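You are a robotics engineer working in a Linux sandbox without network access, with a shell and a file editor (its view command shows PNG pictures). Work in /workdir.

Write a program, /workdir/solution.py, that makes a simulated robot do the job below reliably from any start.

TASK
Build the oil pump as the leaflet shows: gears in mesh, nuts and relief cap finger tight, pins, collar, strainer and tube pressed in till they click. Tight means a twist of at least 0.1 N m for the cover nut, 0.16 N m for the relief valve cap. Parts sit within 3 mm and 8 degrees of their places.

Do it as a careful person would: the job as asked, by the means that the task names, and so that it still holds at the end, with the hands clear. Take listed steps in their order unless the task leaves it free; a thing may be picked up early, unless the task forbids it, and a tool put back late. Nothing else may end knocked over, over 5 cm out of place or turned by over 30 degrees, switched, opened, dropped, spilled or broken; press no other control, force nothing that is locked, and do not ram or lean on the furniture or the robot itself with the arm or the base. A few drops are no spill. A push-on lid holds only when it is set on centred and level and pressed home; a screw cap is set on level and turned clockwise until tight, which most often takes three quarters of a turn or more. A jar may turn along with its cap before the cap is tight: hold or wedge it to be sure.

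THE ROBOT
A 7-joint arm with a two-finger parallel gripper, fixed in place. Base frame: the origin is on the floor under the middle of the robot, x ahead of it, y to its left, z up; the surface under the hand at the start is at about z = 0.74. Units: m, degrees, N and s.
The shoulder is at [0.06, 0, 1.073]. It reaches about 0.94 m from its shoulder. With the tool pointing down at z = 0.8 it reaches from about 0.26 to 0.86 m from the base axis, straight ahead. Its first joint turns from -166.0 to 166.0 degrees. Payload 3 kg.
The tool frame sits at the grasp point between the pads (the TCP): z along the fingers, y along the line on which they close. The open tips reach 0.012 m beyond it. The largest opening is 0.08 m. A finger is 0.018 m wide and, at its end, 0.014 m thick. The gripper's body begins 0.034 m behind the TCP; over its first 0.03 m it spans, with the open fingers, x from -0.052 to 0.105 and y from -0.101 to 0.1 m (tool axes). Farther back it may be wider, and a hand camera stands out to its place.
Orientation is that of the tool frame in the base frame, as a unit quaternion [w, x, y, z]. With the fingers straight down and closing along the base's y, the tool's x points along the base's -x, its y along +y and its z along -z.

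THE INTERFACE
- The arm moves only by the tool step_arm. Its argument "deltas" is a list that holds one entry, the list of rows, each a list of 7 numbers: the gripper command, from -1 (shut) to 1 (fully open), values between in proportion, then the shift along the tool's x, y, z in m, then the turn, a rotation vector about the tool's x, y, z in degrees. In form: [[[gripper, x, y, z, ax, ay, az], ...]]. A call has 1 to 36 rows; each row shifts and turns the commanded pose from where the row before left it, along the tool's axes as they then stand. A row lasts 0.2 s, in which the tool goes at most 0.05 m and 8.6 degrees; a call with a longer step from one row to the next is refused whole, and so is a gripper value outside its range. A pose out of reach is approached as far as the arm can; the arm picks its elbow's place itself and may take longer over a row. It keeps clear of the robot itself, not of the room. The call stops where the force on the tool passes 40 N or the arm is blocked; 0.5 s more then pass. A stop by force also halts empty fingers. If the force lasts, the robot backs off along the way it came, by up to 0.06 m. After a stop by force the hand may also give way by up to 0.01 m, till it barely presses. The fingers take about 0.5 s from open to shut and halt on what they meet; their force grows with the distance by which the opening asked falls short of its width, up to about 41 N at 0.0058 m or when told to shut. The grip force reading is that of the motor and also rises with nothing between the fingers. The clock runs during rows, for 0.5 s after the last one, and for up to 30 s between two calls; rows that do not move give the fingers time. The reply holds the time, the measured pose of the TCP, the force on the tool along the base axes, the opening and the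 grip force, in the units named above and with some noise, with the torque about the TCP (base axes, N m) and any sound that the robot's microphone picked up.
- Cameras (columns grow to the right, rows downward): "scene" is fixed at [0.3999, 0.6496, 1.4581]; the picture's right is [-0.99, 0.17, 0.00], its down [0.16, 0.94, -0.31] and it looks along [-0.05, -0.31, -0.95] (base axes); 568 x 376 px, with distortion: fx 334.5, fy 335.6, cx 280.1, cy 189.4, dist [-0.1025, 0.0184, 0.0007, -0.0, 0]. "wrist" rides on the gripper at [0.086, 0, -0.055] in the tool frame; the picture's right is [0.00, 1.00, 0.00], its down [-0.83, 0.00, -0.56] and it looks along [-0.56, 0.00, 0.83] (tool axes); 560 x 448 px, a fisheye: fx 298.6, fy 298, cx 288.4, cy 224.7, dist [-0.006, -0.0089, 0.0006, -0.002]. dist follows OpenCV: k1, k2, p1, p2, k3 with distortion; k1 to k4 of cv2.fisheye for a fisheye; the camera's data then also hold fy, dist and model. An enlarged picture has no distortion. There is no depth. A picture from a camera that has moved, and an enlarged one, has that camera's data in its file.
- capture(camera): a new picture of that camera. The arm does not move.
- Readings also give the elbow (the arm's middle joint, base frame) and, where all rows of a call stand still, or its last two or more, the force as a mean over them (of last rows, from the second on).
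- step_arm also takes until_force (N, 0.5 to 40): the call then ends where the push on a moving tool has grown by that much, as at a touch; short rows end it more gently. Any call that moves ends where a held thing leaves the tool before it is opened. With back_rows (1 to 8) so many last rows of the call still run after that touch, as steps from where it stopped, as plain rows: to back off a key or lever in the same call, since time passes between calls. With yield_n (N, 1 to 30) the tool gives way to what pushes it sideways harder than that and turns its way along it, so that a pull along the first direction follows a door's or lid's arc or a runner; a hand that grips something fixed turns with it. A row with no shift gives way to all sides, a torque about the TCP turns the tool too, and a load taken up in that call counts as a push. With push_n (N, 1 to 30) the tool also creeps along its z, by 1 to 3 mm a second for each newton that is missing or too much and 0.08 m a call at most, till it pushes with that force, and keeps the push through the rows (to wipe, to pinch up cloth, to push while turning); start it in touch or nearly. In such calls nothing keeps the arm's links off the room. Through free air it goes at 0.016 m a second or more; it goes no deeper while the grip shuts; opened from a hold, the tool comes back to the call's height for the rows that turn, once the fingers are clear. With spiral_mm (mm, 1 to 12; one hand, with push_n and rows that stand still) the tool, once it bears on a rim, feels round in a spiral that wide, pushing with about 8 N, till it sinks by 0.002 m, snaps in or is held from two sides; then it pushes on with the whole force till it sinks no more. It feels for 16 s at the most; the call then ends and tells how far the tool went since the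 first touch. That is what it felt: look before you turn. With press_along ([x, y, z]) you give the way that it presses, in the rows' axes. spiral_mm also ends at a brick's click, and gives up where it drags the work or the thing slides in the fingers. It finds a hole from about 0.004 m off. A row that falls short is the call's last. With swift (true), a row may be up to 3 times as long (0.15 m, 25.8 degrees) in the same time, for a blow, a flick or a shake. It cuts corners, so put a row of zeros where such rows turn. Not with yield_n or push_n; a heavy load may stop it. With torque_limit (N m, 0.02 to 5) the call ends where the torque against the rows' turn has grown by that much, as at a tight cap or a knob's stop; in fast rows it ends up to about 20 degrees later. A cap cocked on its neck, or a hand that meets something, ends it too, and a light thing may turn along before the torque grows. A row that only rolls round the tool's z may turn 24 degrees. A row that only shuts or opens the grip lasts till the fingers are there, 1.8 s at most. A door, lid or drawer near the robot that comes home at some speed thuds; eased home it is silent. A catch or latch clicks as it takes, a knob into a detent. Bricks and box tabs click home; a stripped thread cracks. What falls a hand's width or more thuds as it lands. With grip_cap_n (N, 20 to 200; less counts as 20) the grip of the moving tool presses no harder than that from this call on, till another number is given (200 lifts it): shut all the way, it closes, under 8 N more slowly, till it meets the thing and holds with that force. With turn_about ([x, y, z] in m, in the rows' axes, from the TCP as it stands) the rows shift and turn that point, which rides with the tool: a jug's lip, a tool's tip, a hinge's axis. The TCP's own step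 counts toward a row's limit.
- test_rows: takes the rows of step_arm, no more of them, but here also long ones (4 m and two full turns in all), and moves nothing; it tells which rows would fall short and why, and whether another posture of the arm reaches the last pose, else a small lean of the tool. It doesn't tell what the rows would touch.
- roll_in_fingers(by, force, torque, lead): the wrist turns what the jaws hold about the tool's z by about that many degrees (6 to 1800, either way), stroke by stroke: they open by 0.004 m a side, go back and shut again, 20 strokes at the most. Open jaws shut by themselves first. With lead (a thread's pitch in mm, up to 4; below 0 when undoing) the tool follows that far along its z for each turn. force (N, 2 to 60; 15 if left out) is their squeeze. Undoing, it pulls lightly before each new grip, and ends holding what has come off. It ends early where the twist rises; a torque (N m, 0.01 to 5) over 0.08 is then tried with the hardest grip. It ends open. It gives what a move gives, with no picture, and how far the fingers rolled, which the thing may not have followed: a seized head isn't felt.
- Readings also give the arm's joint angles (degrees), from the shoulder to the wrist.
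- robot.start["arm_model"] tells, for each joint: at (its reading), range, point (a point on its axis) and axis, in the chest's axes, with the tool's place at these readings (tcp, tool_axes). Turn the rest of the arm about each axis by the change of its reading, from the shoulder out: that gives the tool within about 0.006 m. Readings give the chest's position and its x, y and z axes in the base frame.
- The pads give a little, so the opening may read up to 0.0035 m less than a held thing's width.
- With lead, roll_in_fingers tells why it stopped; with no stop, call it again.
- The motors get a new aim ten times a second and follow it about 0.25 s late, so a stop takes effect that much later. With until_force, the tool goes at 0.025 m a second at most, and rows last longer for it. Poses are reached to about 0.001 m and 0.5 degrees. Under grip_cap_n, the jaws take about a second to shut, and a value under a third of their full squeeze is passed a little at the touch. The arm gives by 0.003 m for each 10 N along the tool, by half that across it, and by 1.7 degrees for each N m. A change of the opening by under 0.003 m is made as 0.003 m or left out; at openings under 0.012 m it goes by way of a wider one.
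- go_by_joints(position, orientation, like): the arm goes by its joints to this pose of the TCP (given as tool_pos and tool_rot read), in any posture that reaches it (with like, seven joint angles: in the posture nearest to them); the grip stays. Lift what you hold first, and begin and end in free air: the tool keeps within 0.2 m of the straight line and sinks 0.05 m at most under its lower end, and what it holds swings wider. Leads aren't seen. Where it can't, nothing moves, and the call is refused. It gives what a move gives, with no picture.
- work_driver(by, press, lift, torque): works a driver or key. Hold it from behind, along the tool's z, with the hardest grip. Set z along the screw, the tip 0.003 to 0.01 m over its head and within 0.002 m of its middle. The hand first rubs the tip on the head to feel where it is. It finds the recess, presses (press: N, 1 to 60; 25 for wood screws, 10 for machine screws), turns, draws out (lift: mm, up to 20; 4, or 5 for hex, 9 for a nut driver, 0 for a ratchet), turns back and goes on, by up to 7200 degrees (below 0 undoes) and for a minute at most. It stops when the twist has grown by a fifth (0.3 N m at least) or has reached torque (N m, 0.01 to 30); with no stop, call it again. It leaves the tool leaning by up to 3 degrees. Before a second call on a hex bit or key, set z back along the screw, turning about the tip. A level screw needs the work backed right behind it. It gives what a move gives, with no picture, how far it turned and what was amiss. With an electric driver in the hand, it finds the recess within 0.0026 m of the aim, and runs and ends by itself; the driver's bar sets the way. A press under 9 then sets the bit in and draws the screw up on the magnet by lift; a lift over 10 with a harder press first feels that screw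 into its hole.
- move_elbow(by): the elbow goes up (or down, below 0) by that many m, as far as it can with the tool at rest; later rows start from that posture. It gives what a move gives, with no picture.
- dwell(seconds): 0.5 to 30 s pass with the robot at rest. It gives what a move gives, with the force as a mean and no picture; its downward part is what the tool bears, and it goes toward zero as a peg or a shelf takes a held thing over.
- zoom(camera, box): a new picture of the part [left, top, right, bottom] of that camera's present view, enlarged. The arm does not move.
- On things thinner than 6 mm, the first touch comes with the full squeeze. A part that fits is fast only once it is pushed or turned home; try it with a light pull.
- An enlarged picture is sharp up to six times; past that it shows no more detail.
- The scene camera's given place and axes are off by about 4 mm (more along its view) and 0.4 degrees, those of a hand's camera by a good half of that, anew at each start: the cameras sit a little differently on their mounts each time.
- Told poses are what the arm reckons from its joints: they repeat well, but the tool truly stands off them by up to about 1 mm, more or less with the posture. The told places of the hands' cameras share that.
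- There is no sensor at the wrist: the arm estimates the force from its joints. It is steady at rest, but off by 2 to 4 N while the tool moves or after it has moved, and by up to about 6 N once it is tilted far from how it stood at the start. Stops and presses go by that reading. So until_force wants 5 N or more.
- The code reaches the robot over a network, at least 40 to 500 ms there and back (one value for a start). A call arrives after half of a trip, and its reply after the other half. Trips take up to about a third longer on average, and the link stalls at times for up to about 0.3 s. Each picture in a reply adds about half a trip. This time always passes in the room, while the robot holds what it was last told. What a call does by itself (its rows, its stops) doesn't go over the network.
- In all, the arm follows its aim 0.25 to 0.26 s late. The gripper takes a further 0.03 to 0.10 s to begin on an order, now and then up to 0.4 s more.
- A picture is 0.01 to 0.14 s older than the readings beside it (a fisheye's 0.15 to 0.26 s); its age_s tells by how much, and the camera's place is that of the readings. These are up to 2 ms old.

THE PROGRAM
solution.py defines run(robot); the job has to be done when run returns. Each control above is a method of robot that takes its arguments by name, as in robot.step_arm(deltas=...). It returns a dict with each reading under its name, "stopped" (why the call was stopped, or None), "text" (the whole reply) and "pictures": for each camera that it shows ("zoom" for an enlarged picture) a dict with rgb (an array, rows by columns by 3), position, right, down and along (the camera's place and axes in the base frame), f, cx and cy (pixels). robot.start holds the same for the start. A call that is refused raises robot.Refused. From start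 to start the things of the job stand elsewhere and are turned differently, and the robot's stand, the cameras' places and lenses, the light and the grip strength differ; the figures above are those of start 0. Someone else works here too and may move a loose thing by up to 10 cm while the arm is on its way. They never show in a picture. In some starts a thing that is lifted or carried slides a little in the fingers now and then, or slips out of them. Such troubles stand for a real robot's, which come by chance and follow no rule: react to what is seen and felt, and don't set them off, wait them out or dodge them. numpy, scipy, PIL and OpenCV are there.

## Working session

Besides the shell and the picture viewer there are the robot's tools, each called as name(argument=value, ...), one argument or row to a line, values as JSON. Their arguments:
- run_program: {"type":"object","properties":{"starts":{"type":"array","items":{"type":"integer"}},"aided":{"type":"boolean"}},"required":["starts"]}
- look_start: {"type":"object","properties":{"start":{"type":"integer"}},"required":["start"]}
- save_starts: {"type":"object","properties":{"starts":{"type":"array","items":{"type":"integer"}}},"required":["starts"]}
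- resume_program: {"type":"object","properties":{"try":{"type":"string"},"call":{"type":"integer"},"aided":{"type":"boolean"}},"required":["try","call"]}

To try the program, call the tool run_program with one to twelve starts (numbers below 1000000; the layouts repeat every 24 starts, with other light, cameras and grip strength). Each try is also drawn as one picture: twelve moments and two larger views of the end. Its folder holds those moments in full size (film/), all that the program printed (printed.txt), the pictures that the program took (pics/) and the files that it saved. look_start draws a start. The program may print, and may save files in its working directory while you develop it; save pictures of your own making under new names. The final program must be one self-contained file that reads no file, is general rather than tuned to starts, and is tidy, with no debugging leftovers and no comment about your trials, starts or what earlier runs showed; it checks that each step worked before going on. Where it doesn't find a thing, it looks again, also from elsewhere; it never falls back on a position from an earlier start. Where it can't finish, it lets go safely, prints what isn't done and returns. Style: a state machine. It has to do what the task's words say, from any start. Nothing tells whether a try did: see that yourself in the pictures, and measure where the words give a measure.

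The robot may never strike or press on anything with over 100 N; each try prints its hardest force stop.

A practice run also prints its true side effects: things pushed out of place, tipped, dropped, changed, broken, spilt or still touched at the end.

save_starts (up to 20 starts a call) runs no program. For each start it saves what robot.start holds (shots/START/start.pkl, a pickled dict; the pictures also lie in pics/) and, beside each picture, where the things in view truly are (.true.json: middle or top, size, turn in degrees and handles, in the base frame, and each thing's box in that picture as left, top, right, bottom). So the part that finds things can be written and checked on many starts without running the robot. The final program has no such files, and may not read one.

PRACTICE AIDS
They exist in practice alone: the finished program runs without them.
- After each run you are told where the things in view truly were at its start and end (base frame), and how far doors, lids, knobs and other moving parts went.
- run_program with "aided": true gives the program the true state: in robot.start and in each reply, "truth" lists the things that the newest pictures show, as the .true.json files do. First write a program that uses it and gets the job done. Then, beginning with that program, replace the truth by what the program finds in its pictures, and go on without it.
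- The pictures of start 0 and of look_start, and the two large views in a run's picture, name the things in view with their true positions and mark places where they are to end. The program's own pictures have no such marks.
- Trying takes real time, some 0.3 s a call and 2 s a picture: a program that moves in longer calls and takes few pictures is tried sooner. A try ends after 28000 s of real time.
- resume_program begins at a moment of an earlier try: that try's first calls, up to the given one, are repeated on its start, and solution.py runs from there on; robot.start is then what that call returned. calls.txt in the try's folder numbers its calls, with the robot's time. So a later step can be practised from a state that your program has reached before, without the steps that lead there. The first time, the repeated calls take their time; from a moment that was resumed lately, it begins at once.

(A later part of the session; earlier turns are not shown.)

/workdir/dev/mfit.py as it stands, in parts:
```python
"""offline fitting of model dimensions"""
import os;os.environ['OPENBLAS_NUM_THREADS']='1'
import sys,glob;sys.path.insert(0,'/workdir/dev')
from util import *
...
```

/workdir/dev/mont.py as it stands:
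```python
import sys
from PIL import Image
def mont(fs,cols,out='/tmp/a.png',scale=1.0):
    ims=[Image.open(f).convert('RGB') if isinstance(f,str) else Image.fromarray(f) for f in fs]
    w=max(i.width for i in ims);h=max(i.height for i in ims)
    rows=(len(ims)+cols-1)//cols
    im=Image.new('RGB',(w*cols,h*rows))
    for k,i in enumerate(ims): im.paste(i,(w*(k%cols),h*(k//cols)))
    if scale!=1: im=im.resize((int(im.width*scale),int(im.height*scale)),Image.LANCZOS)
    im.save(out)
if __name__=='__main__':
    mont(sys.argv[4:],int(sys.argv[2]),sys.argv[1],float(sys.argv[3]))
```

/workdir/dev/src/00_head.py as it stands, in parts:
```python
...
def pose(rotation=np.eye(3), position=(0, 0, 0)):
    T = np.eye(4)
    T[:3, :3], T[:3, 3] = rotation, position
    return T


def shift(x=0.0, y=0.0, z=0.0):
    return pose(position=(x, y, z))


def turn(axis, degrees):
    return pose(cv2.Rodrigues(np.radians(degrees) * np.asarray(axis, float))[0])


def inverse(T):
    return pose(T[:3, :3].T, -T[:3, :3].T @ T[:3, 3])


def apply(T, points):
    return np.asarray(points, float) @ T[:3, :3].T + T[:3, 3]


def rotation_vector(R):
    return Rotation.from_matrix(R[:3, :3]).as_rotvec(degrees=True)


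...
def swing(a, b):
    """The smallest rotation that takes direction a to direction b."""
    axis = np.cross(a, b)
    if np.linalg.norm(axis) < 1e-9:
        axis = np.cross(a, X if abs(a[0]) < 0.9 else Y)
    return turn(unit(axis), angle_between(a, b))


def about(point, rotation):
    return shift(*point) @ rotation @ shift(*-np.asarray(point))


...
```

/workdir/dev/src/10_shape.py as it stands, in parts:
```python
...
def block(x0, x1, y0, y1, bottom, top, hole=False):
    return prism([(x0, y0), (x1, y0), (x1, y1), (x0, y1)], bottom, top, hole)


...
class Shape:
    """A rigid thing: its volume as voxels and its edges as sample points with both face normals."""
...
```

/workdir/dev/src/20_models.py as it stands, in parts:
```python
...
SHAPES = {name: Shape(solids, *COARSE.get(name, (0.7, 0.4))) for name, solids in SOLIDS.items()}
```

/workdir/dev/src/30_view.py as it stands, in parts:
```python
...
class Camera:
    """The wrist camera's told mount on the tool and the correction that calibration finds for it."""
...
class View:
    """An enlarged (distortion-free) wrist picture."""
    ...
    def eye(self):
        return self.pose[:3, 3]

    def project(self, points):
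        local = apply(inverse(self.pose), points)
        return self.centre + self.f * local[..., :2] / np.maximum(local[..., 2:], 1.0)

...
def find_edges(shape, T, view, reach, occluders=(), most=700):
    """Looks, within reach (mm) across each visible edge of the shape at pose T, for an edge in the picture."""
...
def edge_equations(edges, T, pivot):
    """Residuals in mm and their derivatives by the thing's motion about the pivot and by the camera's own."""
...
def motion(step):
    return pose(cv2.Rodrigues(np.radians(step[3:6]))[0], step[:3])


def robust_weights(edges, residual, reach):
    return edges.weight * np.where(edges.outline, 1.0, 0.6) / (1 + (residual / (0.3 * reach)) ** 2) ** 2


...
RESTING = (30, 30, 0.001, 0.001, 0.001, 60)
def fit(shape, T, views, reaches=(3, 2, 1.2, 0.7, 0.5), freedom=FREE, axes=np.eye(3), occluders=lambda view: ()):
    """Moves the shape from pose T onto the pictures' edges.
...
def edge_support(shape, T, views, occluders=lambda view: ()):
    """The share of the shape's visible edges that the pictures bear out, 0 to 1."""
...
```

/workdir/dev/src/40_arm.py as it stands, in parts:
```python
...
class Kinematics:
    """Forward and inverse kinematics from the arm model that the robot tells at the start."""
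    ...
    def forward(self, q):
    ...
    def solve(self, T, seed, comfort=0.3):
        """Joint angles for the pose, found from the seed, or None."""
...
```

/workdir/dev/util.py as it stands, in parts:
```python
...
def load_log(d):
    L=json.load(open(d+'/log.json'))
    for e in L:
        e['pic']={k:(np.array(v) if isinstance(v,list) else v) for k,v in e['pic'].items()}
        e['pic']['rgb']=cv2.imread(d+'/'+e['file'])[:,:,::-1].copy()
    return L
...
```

View /tmp/a.png

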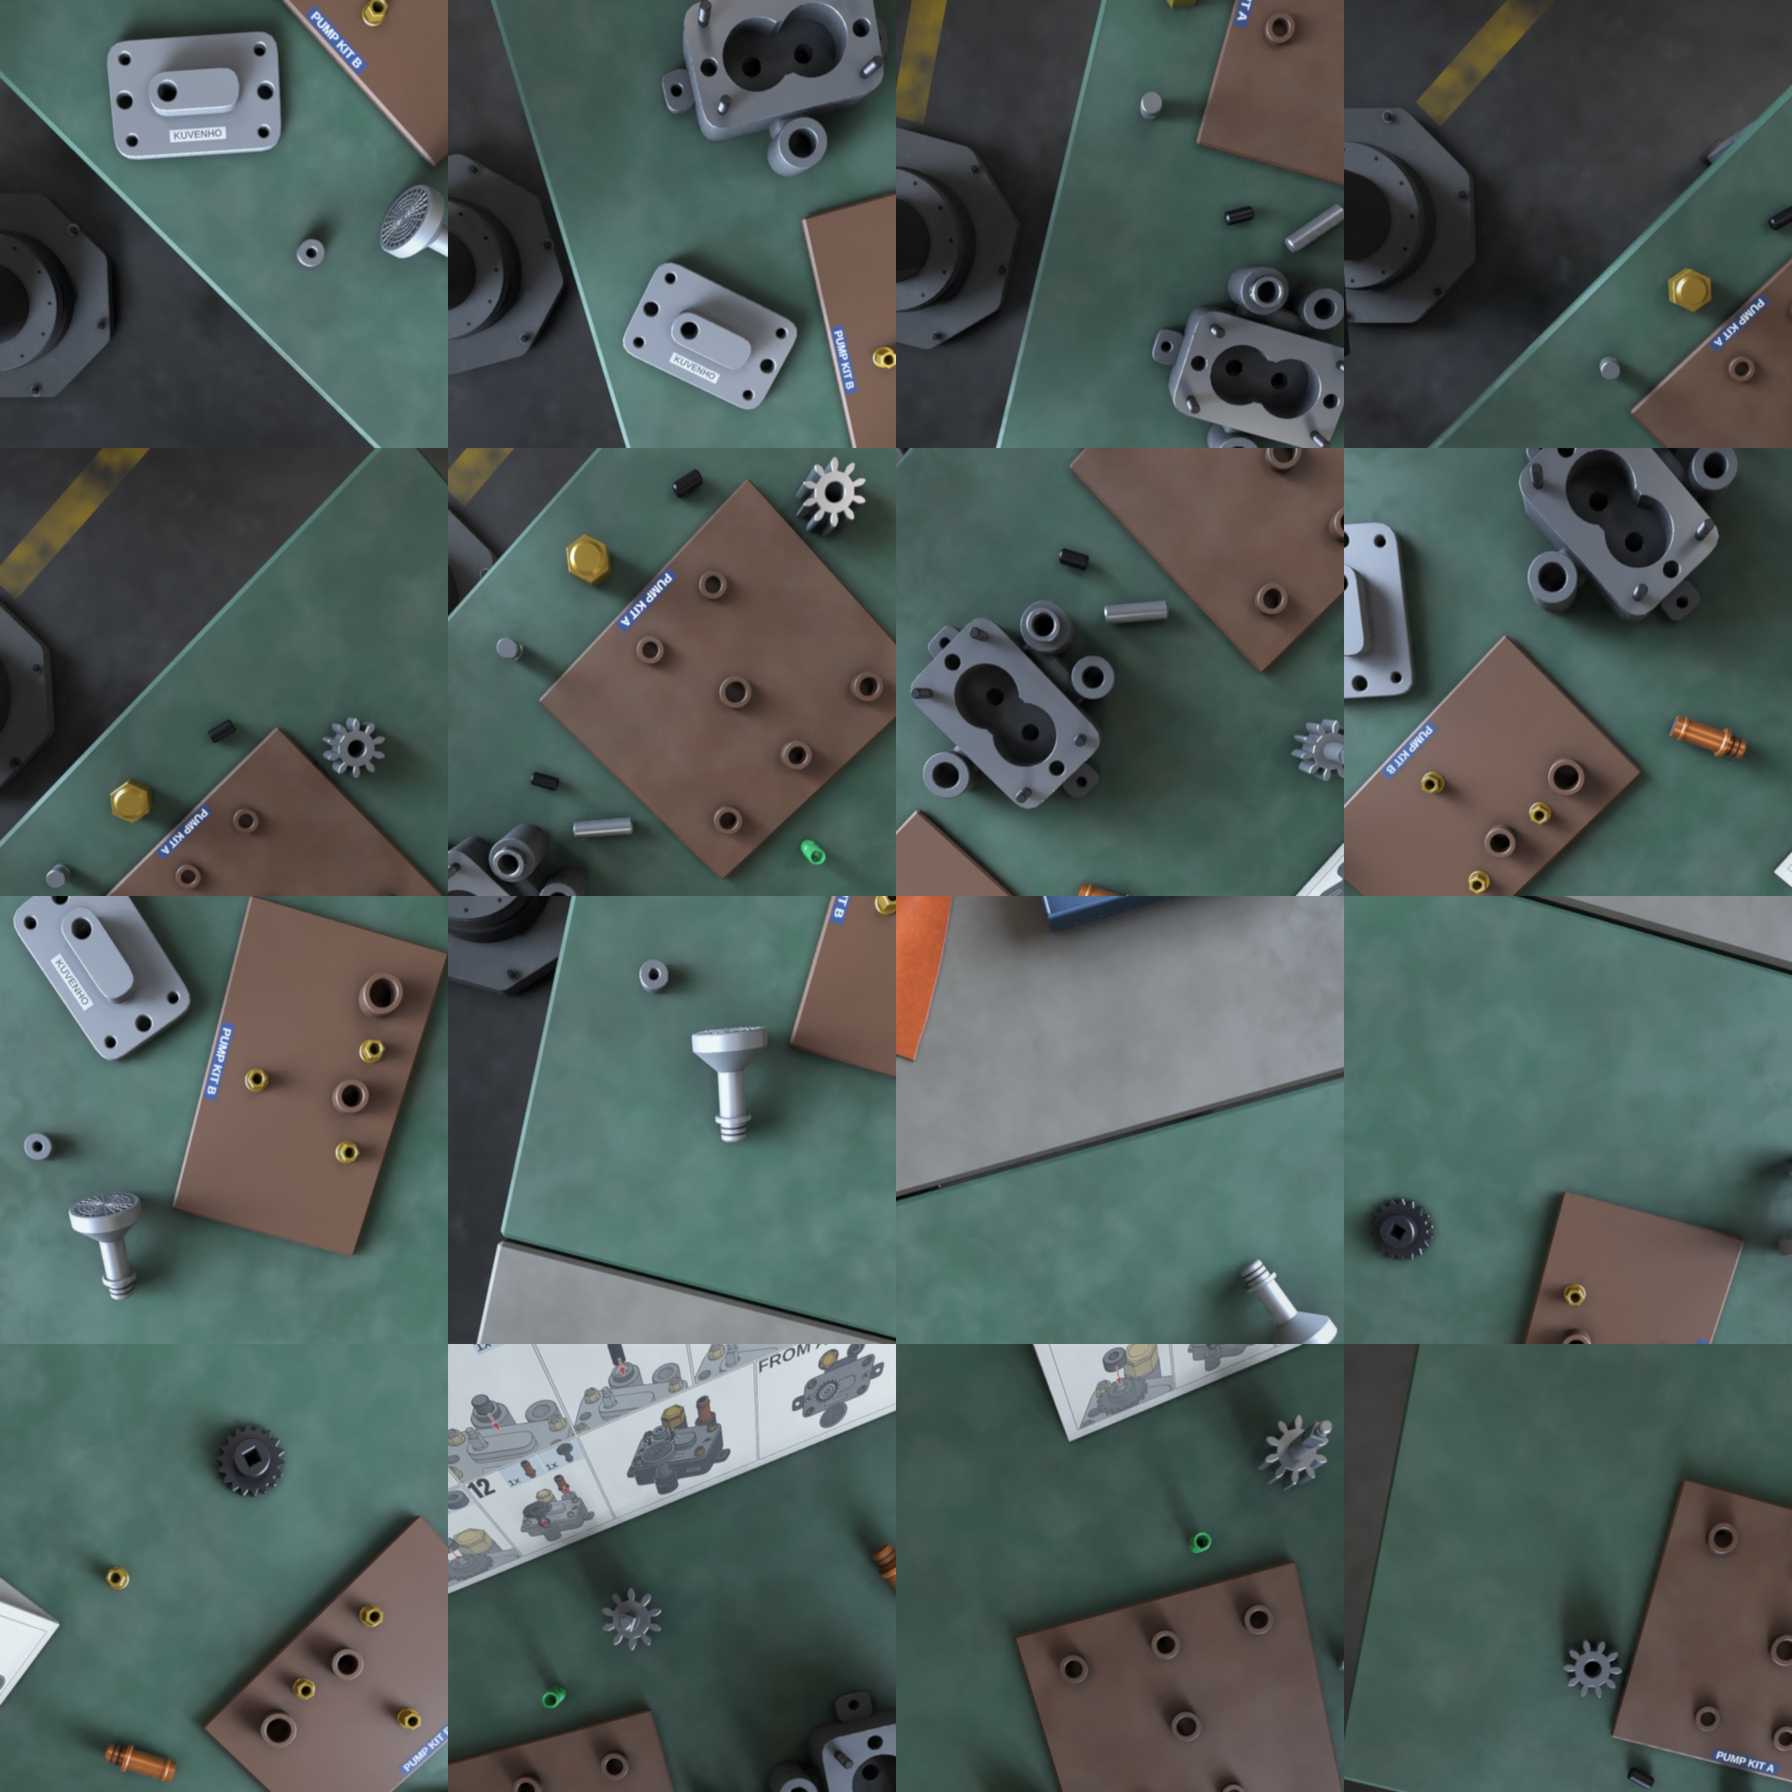

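View /tmp/b.png

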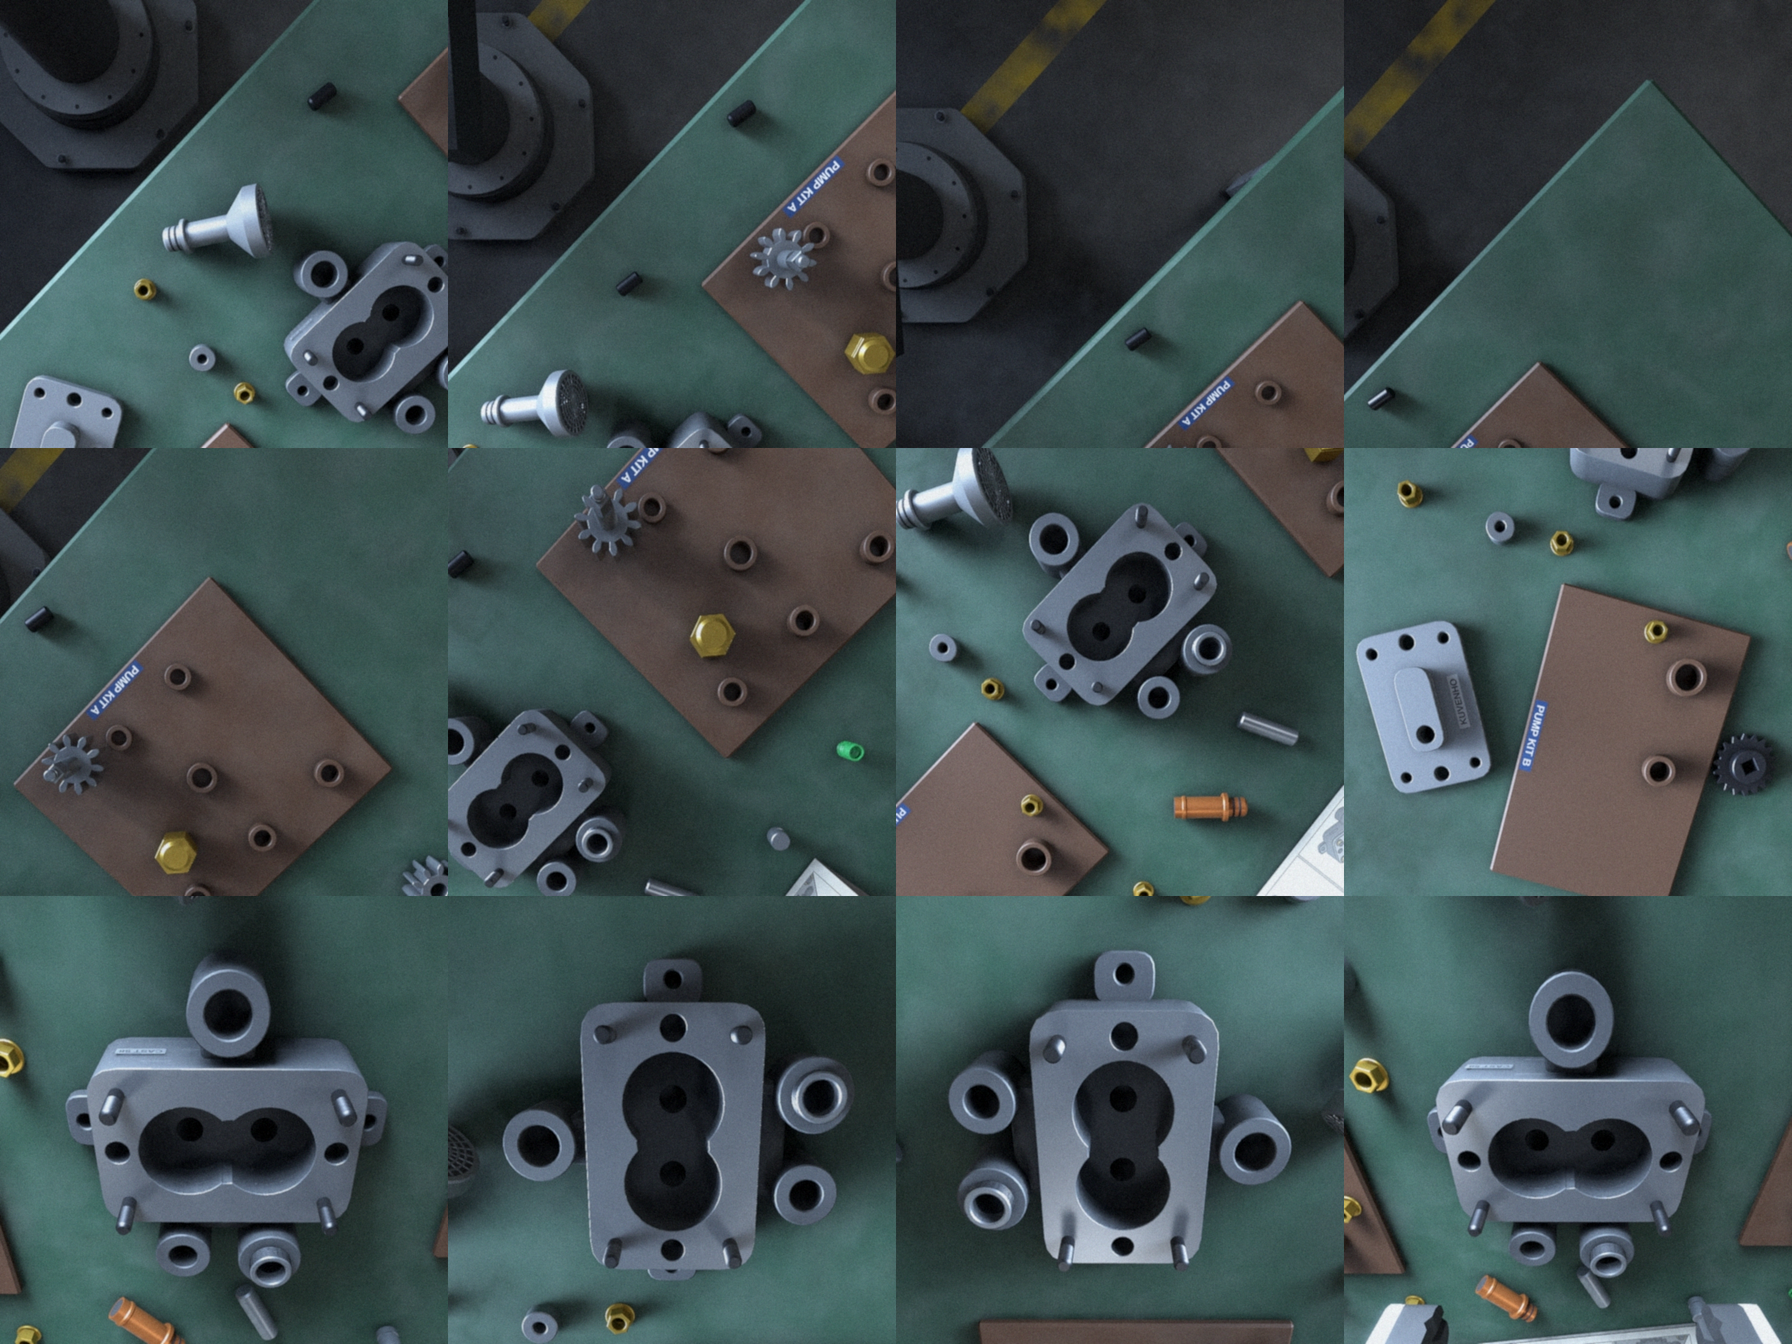

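```bash
cd /workdir && cat > dev/off.py <<'EOF'
"""offline: everything of the solution + loaders"""
import os;os.environ['OPENBLAS_NUM_THREADS']='1'
import sys,glob,json,pickle,time
import numpy as np
np.set_printoptions(precision=2,suppress=True,linewidth=170)
sys.path.insert(0,'/workdir/dev')
from mont import mont
for _f in sorted(glob.glob('/workdir/dev/src/*.py')): exec(compile(open(_f).read(),_f,'exec'))
def load_views(d,camera=None):
    L=json.load(open(d+'/log.json'));cam=camera or Camera(np.array(L[0]['mount']));V=[]
    for e in L:
        p={k:(np.array(v) if isinstance(v,list) else v) for k,v in e['pic'].items()}
        p['rgb']=cv2.imread(d+'/'+e['file'])[:,:,::-1].copy()
        v=View(p,cam,e['opening']);v.e=e;v.name=e['name'];V.append(v)
    return cam,V
def start_of(n): return pickle.load(open(f'/workdir/shots/{n}/start.pkl','rb'))
def truth_of(n):
    out=[]
    srcs=[json.load(open(f)) for f in glob.glob(f'/workdir/shots/{n}/pics/*.true.json')]
    srcs+=[e['truth'] for e in json.load(open(f'/workdir/data/{n}/log.json')) if e.get('truth')]
    for s in srcs:
        for t in (s['things'] if isinstance(s,dict) else s):
            if 'centre' in t and not any(o['name']==t['name'] and np.linalg.norm(np.subtract(o['centre'],t['centre']))<.01 for o in out): out.append(t)
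    return out
def draw(shape,T,view,occ=(),im=None,k=1.0,col=(255,0,0)):
    if im is None: im=cv2.resize(view.rgb,None,fx=k,fy=k,interpolation=cv2.INTER_CUBIC)
    e=find_edges(shape,T,view,0.6,occ,most=4000)
    if e is None: return im
    for u,o in zip(view.project(apply(T,e.points)),e.outline):
        u=(u+.5)*k-.5
        cv2.circle(im,(int(round(u[0]*8)),int(round(u[1]*8))),5,col if o else (255,255,0),-1,cv2.LINE_AA,3)
    return im
def sheet(path,ims,cols):
    h=max(i.shape[0] for i in ims);w=max(i.shape[1] for i in ims);rows=-(-len(ims)//cols)
    out=np.zeros((rows*h,cols*w,3),np.uint8)
    for k,i in enumerate(ims): out[k//cols*h:k//cols*h+i.shape[0],k%cols*w:k%cols*w+i.shape[1]]=i
    cv2.imwrite(path,out[:,:,::-1])
EOF
cat > /tmp/t1.py <<'EOF'
exec(open('/workdir/dev/off.py').read())
print(json.load(open(glob.glob('/workdir/shots/0/pics/*.true.json')[0]))if 0 else '')
for n in (0,2,3,9):
    cam,V=load_views(f'/workdir/data/{n}')
    print(n,'mount',cam.mount[:3,3],rotation_vector(cam.mount))
    for v in V[12:]:
        w,x,y,z=v.e['tool_rot'];T=pose(Rotation.from_quat([x,y,z,w]).as_matrix(),1000*np.array(v.e['tool_pos']))
        M=inverse(T)@v.told
        print('  ',v.name,M[:3,3],rotation_vector(inverse(cam.mount)@M),np.round(v.e['q']))
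EOF
python3 /tmp/t1.py; python3 - <<'EOF'
import json,glob
s=json.load(open(glob.glob('/workdir/shots/0/pics/*.true.json')[0]));print(str(s)[:900])
EOF
```

```text
0 mount [ 85.83   0.47 -54.95] [-26.82 -26.81  87.08]
   tile [ 85.13  -0.11 -55.21] [-0.02 -0.06 -0.04] [  16.   36.   -2.   66.  -23.   72. -100.]
   tile [ 85.43  -0.29 -55.07] [ 0.01 -0.01 -0.01] [  29.   28.   -2.   80.  -22.   60. -114.]
   tile [ 85.71  -0.74 -54.92] [ 0.08 -0.03  0.04] [  44.   23.   -5.   90.  -18.   50. -130.]
   tile [ 85.73  -0.26 -55.01] [ 0.06  0.01 -0.09] [  65.   22.   -0.   92.  -18.   48. -135.]
   tile [ 85.47  -0.72 -55.05] [ 0.08 -0.04  0.04] [  82.   26.   -1.   84.  -22.   57. -118.]
   tile [ 86.38  -0.67 -54.64] [ 0.06 -0.04  0.02] [  94.   22.    0.   92.  -18.   48. -135.]
   body [ 85.22   0.54 -54.82] [-0.06 -0.04  0.01] [ 65.   3. -10. 132.   0.  41.  -0.]
   body [ 85.96   0.72 -54.42] [-0.06 -0.01  0.02] [ 48.  10.   2. 118.  17.  55.  75.]
   body [ 85.49  -0.59 -54.88] [-0.03 -0.03 -0.04] [ 52.  11.   3. 120.  -6.  50. -86.]
   body [ 85.03   0.22 -54.97] [ 0.05  0.03 -0.09] [ 56.  18.  -1. 125.   0.  34.  -1.]
   fingers [ 85.04   0.22 -54.77] [ 0.05  0.03 -0.09] [ 56.  18.  -1. 125.   0.  34.  -1.]
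   fingers [ 85.04   0.22 -54.77] [ 0.05  0.03 -0.09] [ 56.  18.  -1. 125.   0.  34.  -1.]
2 mount [ 85.36   1.02 -54.77] [-26.85 -26.78  87.05]
   tile [ 85.59  -0.76 -55.31] [ 0.04 -0.07 -0.03] [  15.   36.   -1.   66.  -24.   72. -100.]
   tile [ 85.89  -0.54 -55.02] [ 0.01 -0.13  0.02] [  29.   29.   -2.   80.  -22.   60. -113.]
   tile [ 86.22  -0.69 -54.62] [-0.01 -0.04  0.01] [  44.   23.   -5.   89.  -17.   50. -131.]
   tile [ 86.43  -0.38 -54.67] [ 0.1  -0.05 -0.07] [  65.   22.   -1.   91.  -18.   48. -135.]
   tile [ 86.77  -0.68 -54.74] [ 0.09 -0.06 -0.05] [  83.   26.   -1.   83.  -22.   57. -118.]
   tile [ 86.52   0.13 -54.45] [ 0.11 -0.04 -0.03] [  94.   22.    0.   91.  -18.   48. -135.]
   body [ 84.8    0.07 -54.89] [ 0.   -0.04 -0.08] [ 45.  17.   1. 112.  -0.  47.  -0.]
   body [ 85.95   1.16 -54.84] [-0.02 -0.02  0.07] [39. 25.  3. 95. 15. 61. 78.]
   body [ 85.56  -0.88 -54.8 ] [-0.05 -0.07 -0.07] [ 43.  26.   3.  97.  -7.  58. -86.]
   body [ 84.84   0.02 -54.96] [ 0.01 -0.16  0.01] [ 46.  31.   0. 104.  -0.  42.  -0.]
   fingers [ 84.84   0.02 -54.96] [ 0.01 -0.16  0.01] [ 46.  31.   0. 104.  -0.  42.  -0.]
   fingers [ 84.85   0.02 -54.86] [ 0.01 -0.16  0.01] [ 46.  31.   0. 104.  -0.  42.  -0.]
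3 mount [ 84.93   0.25 -54.81] [-26.82 -26.8   87.06]
   tile [ 85.42  -0.62 -55.17] [ 0.02  0.01 -0.05] [  16.   36.   -2.   67.  -23.   72. -100.]
   tile [ 86.09  -0.72 -54.76] [ 0.08 -0.01 -0.02] [  29.   28.   -2.   80.  -22.   60. -113.]
   tile [ 86.25  -0.53 -54.84] [-0.04  0.   -0.03] [  44.   23.   -5.   89.  -17.   50. -131.]
   tile [ 86.08   0.02 -54.68] [ 0.08 -0.05 -0.09] [  64.   22.    0.   92.  -18.   48. -135.]
   tile [ 86.13  -0.07 -54.71] [-0.   -0.09 -0.05] [  82.   26.   -0.   84.  -22.   56. -118.]
   tile [ 86.01   0.29 -54.7 ] [ 0.12  0.01 -0.03] [  94.   22.    1.   91.  -19.   48. -135.]
   body [ 85.03  -0.52 -54.81] [ 0.07  0.02 -0.04] [ 60.  -1.  -7. 137.  -0.  41.   0.]
   body [ 85.3    0.75 -55.2 ] [ 0.08 -0.04  0.01] [ 45.   6.   3. 123.  17.  54.  74.]
   body [ 85.86  -0.48 -54.7 ] [-0.05  0.03  0.02] [ 52.   7.   1. 125.  -6.  48. -86.]
   body [ 84.88  -0.51 -54.55] [-0.08  0.06  0.01] [ 54.  14.  -1. 131.   0.  31.  -0.]
   fingers [ 84.96  -0.57 -54.56] [-0.08  0.06  0.01] [ 54.  14.  -1. 131.   0.  31.  -0.]
   fingers [ 84.96  -0.57 -54.56] [-0.07  0.06  0.01] [ 54.  14.  -1. 131.   0.  31.  -0.]
9 mount [ 85.22  -0.12 -54.97] [-26.83 -26.8   87.  ]
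   tile [ 86.18  -0.44 -54.93] [ 0.09 -0.    0.01] [  16.   36.   -3.   67.  -23.   72. -100.]
   tile [ 86.35  -0.02 -54.68] [ 0.01 -0.05  0.04] [  29.   28.   -2.   80.  -22.   60. -114.]
   tile [ 86.31   0.14 -54.58] [ 0.   -0.05 -0.  ] [  44.   23.   -5.   89.  -18.   50. -130.]
   tile [ 86.1    0.63 -55.06] [0.07 0.03 0.01] [  65.   22.   -0.   92.  -18.   47. -136.]
   tile [ 86.03   0.41 -54.87] [0.05 0.01 0.03] [  82.   26.   -1.   84.  -22.   56. -118.]
   tile [ 86.02   0.46 -54.81] [ 0.04 -0.   -0.09] [  94.   22.    0.   91.  -19.   48. -135.]
   body [ 85.19  -0.56 -54.98] [ 0.05 -0.07  0.01] [ 50.   1.  -5. 134.   0.  41.  -0.]
   body [ 85.71   0.26 -54.96] [-0.02 -0.08 -0.  ] [ 40.   8.   0. 120.  18.  55.  74.]
   body [ 86.25   0.15 -54.97] [ 0.04 -0.06  0.01] [ 43.   9.   2. 122.  -6.  49. -86.]
   body [ 85.35  -0.46 -55.09] [-0.    0.02  0.02] [ 46.  16.  -1. 127.   0.  33.   0.]
   fingers [ 85.36  -0.46 -54.99] [-0.    0.01  0.02] [ 46.  16.  -1. 127.   0.  33.   0.]
   fingers [ 85.36  -0.46 -54.99] [-0.    0.02  0.02] [ 46.  16.  -1. 127.   0.  33.   0.]
{'time_s': 0.0, 'things': [{'name': 'oil pump body', 'centre': [0.386, 0.471, 0.774], 'size': [0.176, 0.17, 0.069], 'yaw': -45.0, 'tilt': 0, 'foot_top_z': [0.74, 0.809], 'box': [224, 248, 329, 340]}, {'name': 'idler gear', 'centre': [0.028, 0.671, 0.757], 'size': [0.048, 0.046, 0.025], 'yaw': -136.0, 'tilt': 14, 'foot_top_z': [0.74, 0.775], 'box': [421, 20, 479, 77]}, {'name': 'drive gear', 'centre': [0.273, 0.76, 0.785], 'size': [0.048, 0.046, 0.09], 'yaw': 156.0, 'tilt': 0, 'foot_top_z': [0.74, 0.83], 'box': [451, 215, 492, 267]}, {'name': 'pump cover', 'centre': [0.482, 0.196, 0.753], 'size': [0.132, 0.086, 0.026], 'yaw': 143.0, 'tilt': 0, 'foot_top_z': [0.74, 0.766], 'box': [110, 285, 168,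 332]}, {'name': 'relief plunger', 'centre': [0.165, 0.705, 0.759], 'size': [0.016, 0.016, 0.022], 'yaw': 20.0, 'tilt': 0, 'foot_top_z': [0.748, 0.77], 'box': [448, 153, 466, 172]}, {'name': 'relief
```

```bash
cd /workdir && cat > /tmp/t1.py <<'EOF'
exec(open('/workdir/dev/off.py').read())
rows=[];Ms=[]
for n in range(12):
    cam,V=load_views(f'/workdir/data/{n}');K=Kinematics(start_of(n))
    for v in V:
        w,x,y,z=v.e['tool_rot'];T=pose(Rotation.from_quat([x,y,z,w]).as_matrix(),1000*np.array(v.e['tool_pos']))
        R=v.told[:3,:3]@cam.mount[:3,:3].T
        rows.append((n,R,v.told[:3,3]-T[:3,3],T[:3,3],v.told[:3,3],np.array(v.e['q']),K.forward(np.array(v.e['q']))[0][:3,3]))
m=np.mean([r[1].T@r[2] for r in rows],0);print(m)
for r in rows:
    if r[0] in (0,): print(r[0],r[2]-r[1]@m,r[3].round(),r[4].round(),r[5].round(),r[6]-r[3])
for n in range(12): print(n,np.mean([r[1].T@r[2] for r in rows if r[0]==n],0),np.std([r[1].T@r[2] for r in rows if r[0]==n],0))
EOF
python3 /tmp/t1.py
```

```text
[ 85.77  -0.01 -54.95]
0 [-0.22  0.64  0.18] [ 174.  524. 1246.] [ 139.  545. 1340.] [ 60.  -9.   6. 108.  35.  79.  90.] [ 0.49 -0.34  0.68]
0 [-0.41  0.78  0.08] [ 433.  413. 1246.] [ 398.  434. 1340.] [ 33.   6.   4.  87.  31. 100.  68.] [-0.51 -0.23 -0.58]
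0 [-0.44  0.78  0.05] [ 524.   84. 1094.] [ 475.  112. 1180.] [ 15.  -2. -11. 115.  13.  87.  32.] [ 0.07 -0.43 -0.14]
0 [-0.2   0.58 -0.15] [ 445.  277. 1095.] [ 389.  278. 1180.] [ 28.  -1.   3. 114.  12.  88.  28.] [-0.35 -0.   -0.4 ]
0 [-0.36  0.72  0.08] [ 298.  389. 1094.] [ 242.  390. 1179.] [ 47.  -8.   4. 123.  19.  81.  45.] [-0.11 -0.44  0.27]
0 [ 0.01  0.66 -0.14] [ 116.  429. 1095.] [  61.  430. 1180.] [ 68. -17.   5. 134.  26.  73.  63.] [0.42 0.11 0.05]
0 [-0.44  0.37  0.13] [  63.  607. 1094.] [   7.  608. 1180.] [ 76.  11.   7. 102.  24.  72.  75.] [-0.68 -0.38 -0.07]
0 [-0.38  0.76 -0.07] [ 252.  594. 1095.] [ 196.  594. 1180.] [64. 19.  2. 90. 22. 82. 60.] [-0.1   0.01  0.34]
0 [-0.1   0.56 -0.08] [ 428.  524. 1094.] [ 372.  524. 1180.] [48. 27.  2. 77. 17. 92. 48.] [-0.08 -0.19 -0.86]
0 [-0.37  0.61 -0.16] [ 574.  401. 1095.] [ 518.  401. 1180.] [ 33.  34.   1.  64.  13. 102.  34.] [-0.53 -0.17 -0.87]
0 [-0.32  0.61  0.1 ] [ 669.  212. 1095.] [ 621.  240. 1180.] [12. 30.  2. 72. 16. 96. 43.] [-0.27  0.37 -0.06]
0 [-0.14  0.61 -0.01] [ 716.   26. 1094.] [ 667.   55. 1180.] [ -3.  37.   2.  59.  11. 105.  30.] [0.   0.21 0.61]
0 [-0.21  0.7  -0.  ] [ 810.  117. 1095.] [ 837.   69. 1180.] [  16.   36.   -2.   66.  -23.   72. -100.] [-0.2   0.02  0.13]
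0 [-0.16  0.41 -0.03] [ 745.  294. 1094.] [ 794.  266. 1179.] [  29.   28.   -2.   80.  -22.   60. -114.] [-0.11 -1.04 -0.18]
0 [ 0.08  0.81 -0.12] [ 644.  447. 1094.] [ 699.  447. 1180.] [  44.   23.   -5.   90.  -18.   50. -130.] [-0.13 -0.09  0.61]
0 [-0.06  0.16 -0.02] [ 402.  647. 1094.] [ 450.  675. 1180.] [  65.   22.   -0.   92.  -18.   48. -135.] [-0.23 -0.42  0.56]
0 [-0.57  0.59 -0.1 ] [ 214.  726. 1095.] [ 262.  754. 1180.] [  82.   26.   -1.   84.  -22.   57. -118.] [-0.25 -0.47 -0.58]
0 [-0.25  1.04 -0.09] [  32.  732. 1095.] [  60.  781. 1180.] [  94.   22.    0.   92.  -18.   48. -135.] [0.73 0.04 0.16]
0 [-0.05  0.77 -0.  ] [363. 436. 972.] [ 312.  363. 1021.] [ 65.   3. -10. 132.   0.  41.  -0.] [-0.95  0.13 -0.66]
0 [ 0.2   0.71 -0.39] [400. 461. 995.] [ 343.  501. 1069.] [ 48.  10.   2. 118.  17.  55.  75.] [ 0.3  -0.79 -0.67]
0 [ 0.09  0.68 -0.04] [398. 463. 976.] [ 466.  417. 1037.] [ 52.  11.   3. 120.  -6.  50. -86.] [-0.14 -0.7  -0.3 ]
0 [ 0.12  0.76 -0.  ] [387. 470. 892.] [337. 398. 942.] [ 56.  18.  -1. 125.   0.  34.  -1.] [-0.49 -0.18 -0.74]
0 [ 0.11  0.76 -0.21] [387. 470. 892.] [337. 398. 942.] [ 56.  18.  -1. 125.   0.  34.  -1.] [-0.49 -0.18 -0.84]
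0 [ 0.11  0.76 -0.21] [387. 470. 892.] [337. 398. 942.] [ 56.  18.  -1. 125.   0.  34.  -1.] [-0.49 -0.18 -0.84]
0 [ 85.81   0.21 -54.8 ] [0.46 0.5  0.16]
1 [ 85.44   0.03 -55.12] [0.55 0.43 0.25]
2 [ 85.8    0.24 -54.84] [0.6  0.7  0.22]
3 [ 85.57   0.11 -54.85] [0.45 0.49 0.25]
4 [ 85.84  -0.08 -54.92] [0.49 0.5  0.26]
5 [ 86.02   0.22 -54.88] [0.76 0.63 0.29]
6 [ 85.57   0.15 -54.98] [0.51 0.55 0.25]
7 [ 86.06  -0.19 -54.91] [0.48 0.6  0.29]
8 [ 85.88  -0.27 -54.96] [0.33 0.54 0.18]
9 [ 85.58  -0.1  -55.02] [0.44 0.34 0.24]
10 [ 85.64  -0.18 -55.07] [0.49 0.6  0.26]
11 [ 85.99  -0.17 -54.98] [0.56 0.65 0.29]
```

```bash
cd /workdir && cat >> dev/src/30_view.py <<'EOF'


def calibrate(camera, shape, T, views, reaches=(4, 2.5, 1.5, 1, 0.7, 0.5, 0.5)):
    """Finds the camera's correction together with the pose of a level thing that is seen from several sides."""
    count = len(views)
    prior = 1 / np.r_[30, 30, 5, 0.1, 0.1, 30, [2.5] * 3, [0.3] * 3, [0.2] * 3 * count] ** 2
    moved = np.zeros(len(prior))
    for reach in reaches:
        sets = [find_edges(shape, shift(*moved[12 + 3 * k:15 + 3 * k]) @ T, view, reach, most=1200)
                for k, view in enumerate(views)]
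        for _ in range(3):
            pivot = apply(T, shape.centre)
            H, g = np.diag(prior), prior * moved
            for k, edges in enumerate(sets):
                if edges:
                    own = slice(12 + 3 * k, 15 + 3 * k)
                    residual, by_thing, by_camera = edge_equations(edges, shift(*moved[own]) @ T, pivot)
                    J = np.zeros((len(residual), len(prior)))
                    J[:, :6], J[:, 6:12], J[:, own] = by_thing, by_camera, by_thing[:, :3]
                    w = robust_weights(edges, residual, reach) / (0.5 + 0.5 * reach) ** 2
                    H += J.T @ (w[:, None] * J)
                    g += J.T @ (w * residual)
            step = -np.linalg.solve(H, g)
            moved += step
            T = about(pivot, motion(step[:6])) @ T
            camera.correction = camera.correction @ motion(step[6:12])
    calibrate.moved = moved
    return T
EOF
cat > /tmp/t1.py <<'EOF'
exec(open('/workdir/dev/off.py').read())
res={}
for n in range(12):
    cam,V=load_views(f'/workdir/data/{n}')
    A=[];b=[]
    for v in V:
        R=v.told[:3,:3]@cam.mount[:3,:3].T;A.append(np.c_[R,np.eye(3)]);b.append(v.told[:3,3]-1000*np.array(v.e['tool_pos']))
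    x=np.linalg.lstsq(np.vstack(A+[np.c_[np.zeros((3,3)),0.3*np.eye(3)]]),np.concatenate(b+[np.zeros(3)]),rcond=None)[0]
    t=[t for t in truth_of(n) if t['name']=='oil pump body'][0]
    B=[v for v in V if v.name=='body'];best=None
    for flip in (0,180):
        T=shift(*1000*np.array(t['centre'][:2]),740)@turn(Z,t['yaw']+flip)@shift(0,-1,0)
        T=fit(SHAPES['body'],T,B[:1],(5,3,2,1),RESTING);s=edge_support(SHAPES['body'],T,B[:1])
        if best is None or s>best[0]: best=(s,T,flip)
    t0=time.time();T=calibrate(cam,SHAPES['body'],shift(*1000*np.array(t['centre'][:2]),740)@turn(Z,t['yaw']+best[2])@shift(0,-1,0),B)
    print(n,best[2],'m',x[:3],'d',x[3:],'corr',cam.correction[:3,3],rotation_vector(cam.correction),'body',apply(T,[0,1,0])-[*1000*np.array(t['centre'][:2]),740],rotation_vector(swing(Z,T[:3,2]))[:2],'dv',np.abs(calibrate.moved[12:]).max().round(2),'sup',round(edge_support(SHAPES['body'],T,B),2),round(time.time()-t0,1))
    res[n]=(cam.correction,T)
pickle.dump(res,open('/workdir/data/calib.pkl','wb'))
EOF
python3 /tmp/t1.py
```

```text
0 0 m [ 85.63  -0.03 -54.43] d [-0.15  0.63  0.47] corr [ 1.08 -0.48  0.42] [ 0.19 -0.   -0.01] body [0.06 0.41 1.35] [0.01 0.02] dv 0.06 sup 0.86 0.3
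1 0 m [ 85.56   0.04 -54.66] d [ 0.73 -0.01  0.4 ] corr [-1.68 -0.08  1.83] [-0.05 -0.07 -0.02] body [0.41 0.16 1.05] [ 0.02 -0.  ] dv 0.11 sup 0.82 0.4
2 0 m [ 85.75  -0.05 -54.49] d [0.54 0.74 0.43] corr [-0.94  1.26  1.14] [-0.07 -0.13  0.05] body [1.37 0.22 1.61] [ 0.04 -0.02] dv 0.11 sup 0.82 0.3
3 0 m [ 85.6   -0.06 -54.59] d [0.54 0.38 0.29] corr [1.25 0.11 2.4 ] [0.24 0.14 0.06] body [0.53 0.81 2.06] [ 0.02 -0.01] dv 0.14 sup 0.78 0.3
4 0 m [ 85.51   0.07 -54.4 ] d [-0.66 -0.33  0.57] corr [0.68 1.36 1.99] [0.33 0.33 0.12] body [-1.23  0.51  2.58] [ 0.04 -0.04] dv 0.22 sup 0.8 0.3
5 0 m [ 85.69  -0.07 -54.62] d [-0.68  0.75  0.44] corr [-1.23  0.85 -0.28] [ 0.02 -0.12  0.13] body [-0.47 -0.27  0.55] [0.02 0.01] dv 0.16 sup 0.83 0.4
6 180 m [ 85.64  -0.03 -54.77] d [0.64 0.41 0.21] corr [-2.02 -2.41  0.06] [ 0.15 -0.14  0.  ] body [-0.84 -0.42 -0.61] [0.01 0.  ] dv 0.1 sup 0.53 0.4
7 0 m [ 85.63  -0.05 -54.49] d [-0.73 -0.41  0.52] corr [-1.83  1.1   0.02] [ 0.09 -0.15 -0.07] body [-0.53 -0.8   0.62] [ 0.03 -0.02] dv 0.19 sup 0.79 0.4
8 0 m [ 85.75  -0.03 -54.78] d [-0.16 -0.64  0.17] corr [ 0.05  1.61 -3.22] [-0.12  0.08  0.13] body [-0.44 -0.11  0.5 ] [ 0.05 -0.02] dv 0.08 sup 0.83 0.3
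9 0 m [ 85.66  -0.02 -54.61] d [ 0.56 -0.22  0.36] corr [-1.49  0.14 -1.07] [0.15 0.11 0.05] body [ 0.33 -0.26  2.7 ] [0.   0.01] dv 0.04 sup 0.79 0.3
10 0 m [ 85.6    0.   -54.39] d [ 0.36 -0.77  0.61] corr [ 0.1  -0.39 -4.16] [ 0.18  0.12 -0.01] body [ 0.56 -1.5   1.3 ] [ 0.02 -0.01] dv 0.11 sup 0.82 0.4
11 0 m [ 85.7    0.   -54.92] d [-0.77 -0.49  0.13] corr [-1.52 -1.24 -2.03] [0.04 0.22 0.12] body [-1.76 -1.1   1.66] [ 0.02 -0.  ] dv 0.08 sup 0.81 0.4
```

```bash
cd /workdir && cat > /tmp/t1.py <<'EOF'
exec(open('/workdir/dev/off.py').read())
C=pickle.load(open('/workdir/data/calib.pkl','rb'));ims=[]
for n in (0,8,10):
    cam,V=load_views(f'/workdir/data/{n}');cam.correction=C[n][0];cam.mount[:3,3]=(85.65,0,-54.6)
    for v in V[-2:]:
        tool=v.told@inverse(cam.mount);im=v.rgb.copy()
        for s in (0,180): im=draw(SHAPES['finger'],tool@turn(Z,s)@shift(0,v.opening/2,0),v,im=im)
        ims.append(im)
sheet('/tmp/a.png',ims[0::2]+ims[1::2],3)
EOF
python3 /tmp/t1.py
```

```text
(no output)
```

View /tmp/a.png

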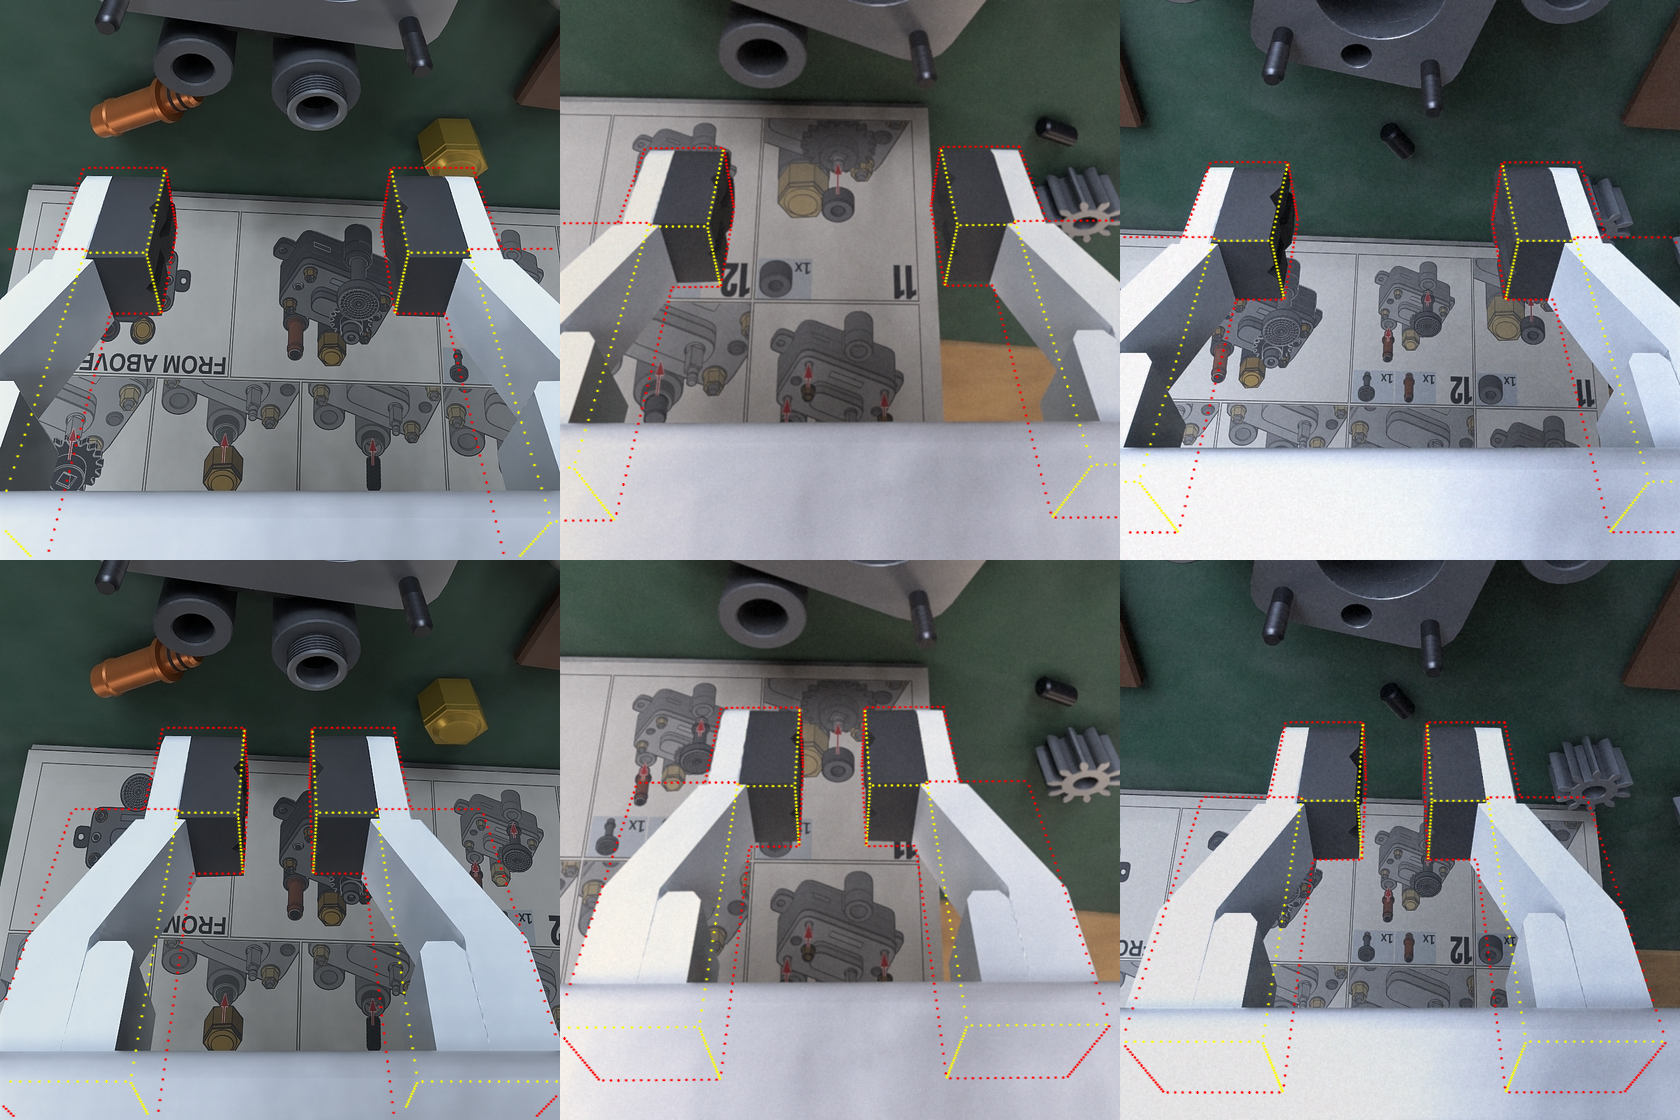

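```bash
cd /workdir && cat > /tmp/t1.py <<'EOF'
exec(open('/workdir/dev/off.py').read())
C=pickle.load(open('/workdir/data/calib.pkl','rb'));ims=[]
for n in range(12):
    if n==6: continue
    cam,V=load_views(f'/workdir/data/{n}');cam.correction=C[n][0];cam.mount[:3,3]=(85.65,0,-54.6);o=[]
    for v in V[-2:]:
        w=v.opening/2;S=Shape([block(-9,9,w,w+9.5,-6.2,10.3),block(-9,9,-w-9.5,-w,-6.2,10.3)],0.5,0.25)
        tool=v.told@inverse(cam.mount)
        T=fit(S,tool,[v],(1.5,1,.6,.4,.3),(5,5,5,.001,.001,.001));o.append((inverse(tool)@T)[:3,3])
    print(n,*o,'body z',C[n][1][2,3].round(2),v.opening)
EOF
python3 /tmp/t1.py
```

```text
0 [-0.83  0.15 -0.13] [-1.04  0.13 -0.09] body z 741.35 12.0
1 [-0.79 -0.1   1.24] [-0.82 -0.1   1.25] body z 741.05 11.9
2 [-0.86  0.2   0.4 ] [-1.22  0.19  0.55] body z 741.61 12.0
3 [-0.59  0.11 -0.03] [-0.93  0.09 -0.07] body z 742.06 12.0
4 [-0.43 -0.1   0.13] [-0.64 -0.14  0.31] body z 742.58 12.0
5 [-0.83  0.45  0.61] [-1.04  0.46  0.6 ] body z 740.55 12.1
7 [-0.68  0.03  0.96] [-0.36 -0.01  0.86] body z 740.62 11.799999999999999
8 [-1.    0.19  1.36] [-1.31  0.19  1.48] body z 740.5 12.0
9 [-0.71  0.12 -0.36] [-0.79  0.11 -0.22] body z 742.7 12.0
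10 [-0.65 -0.51  0.27] [-0.72 -0.55  0.38] body z 741.3 12.0
11 [-0.81 -0.04  0.57] [-0.75 -0.05  0.29] body z 741.66 11.9
```

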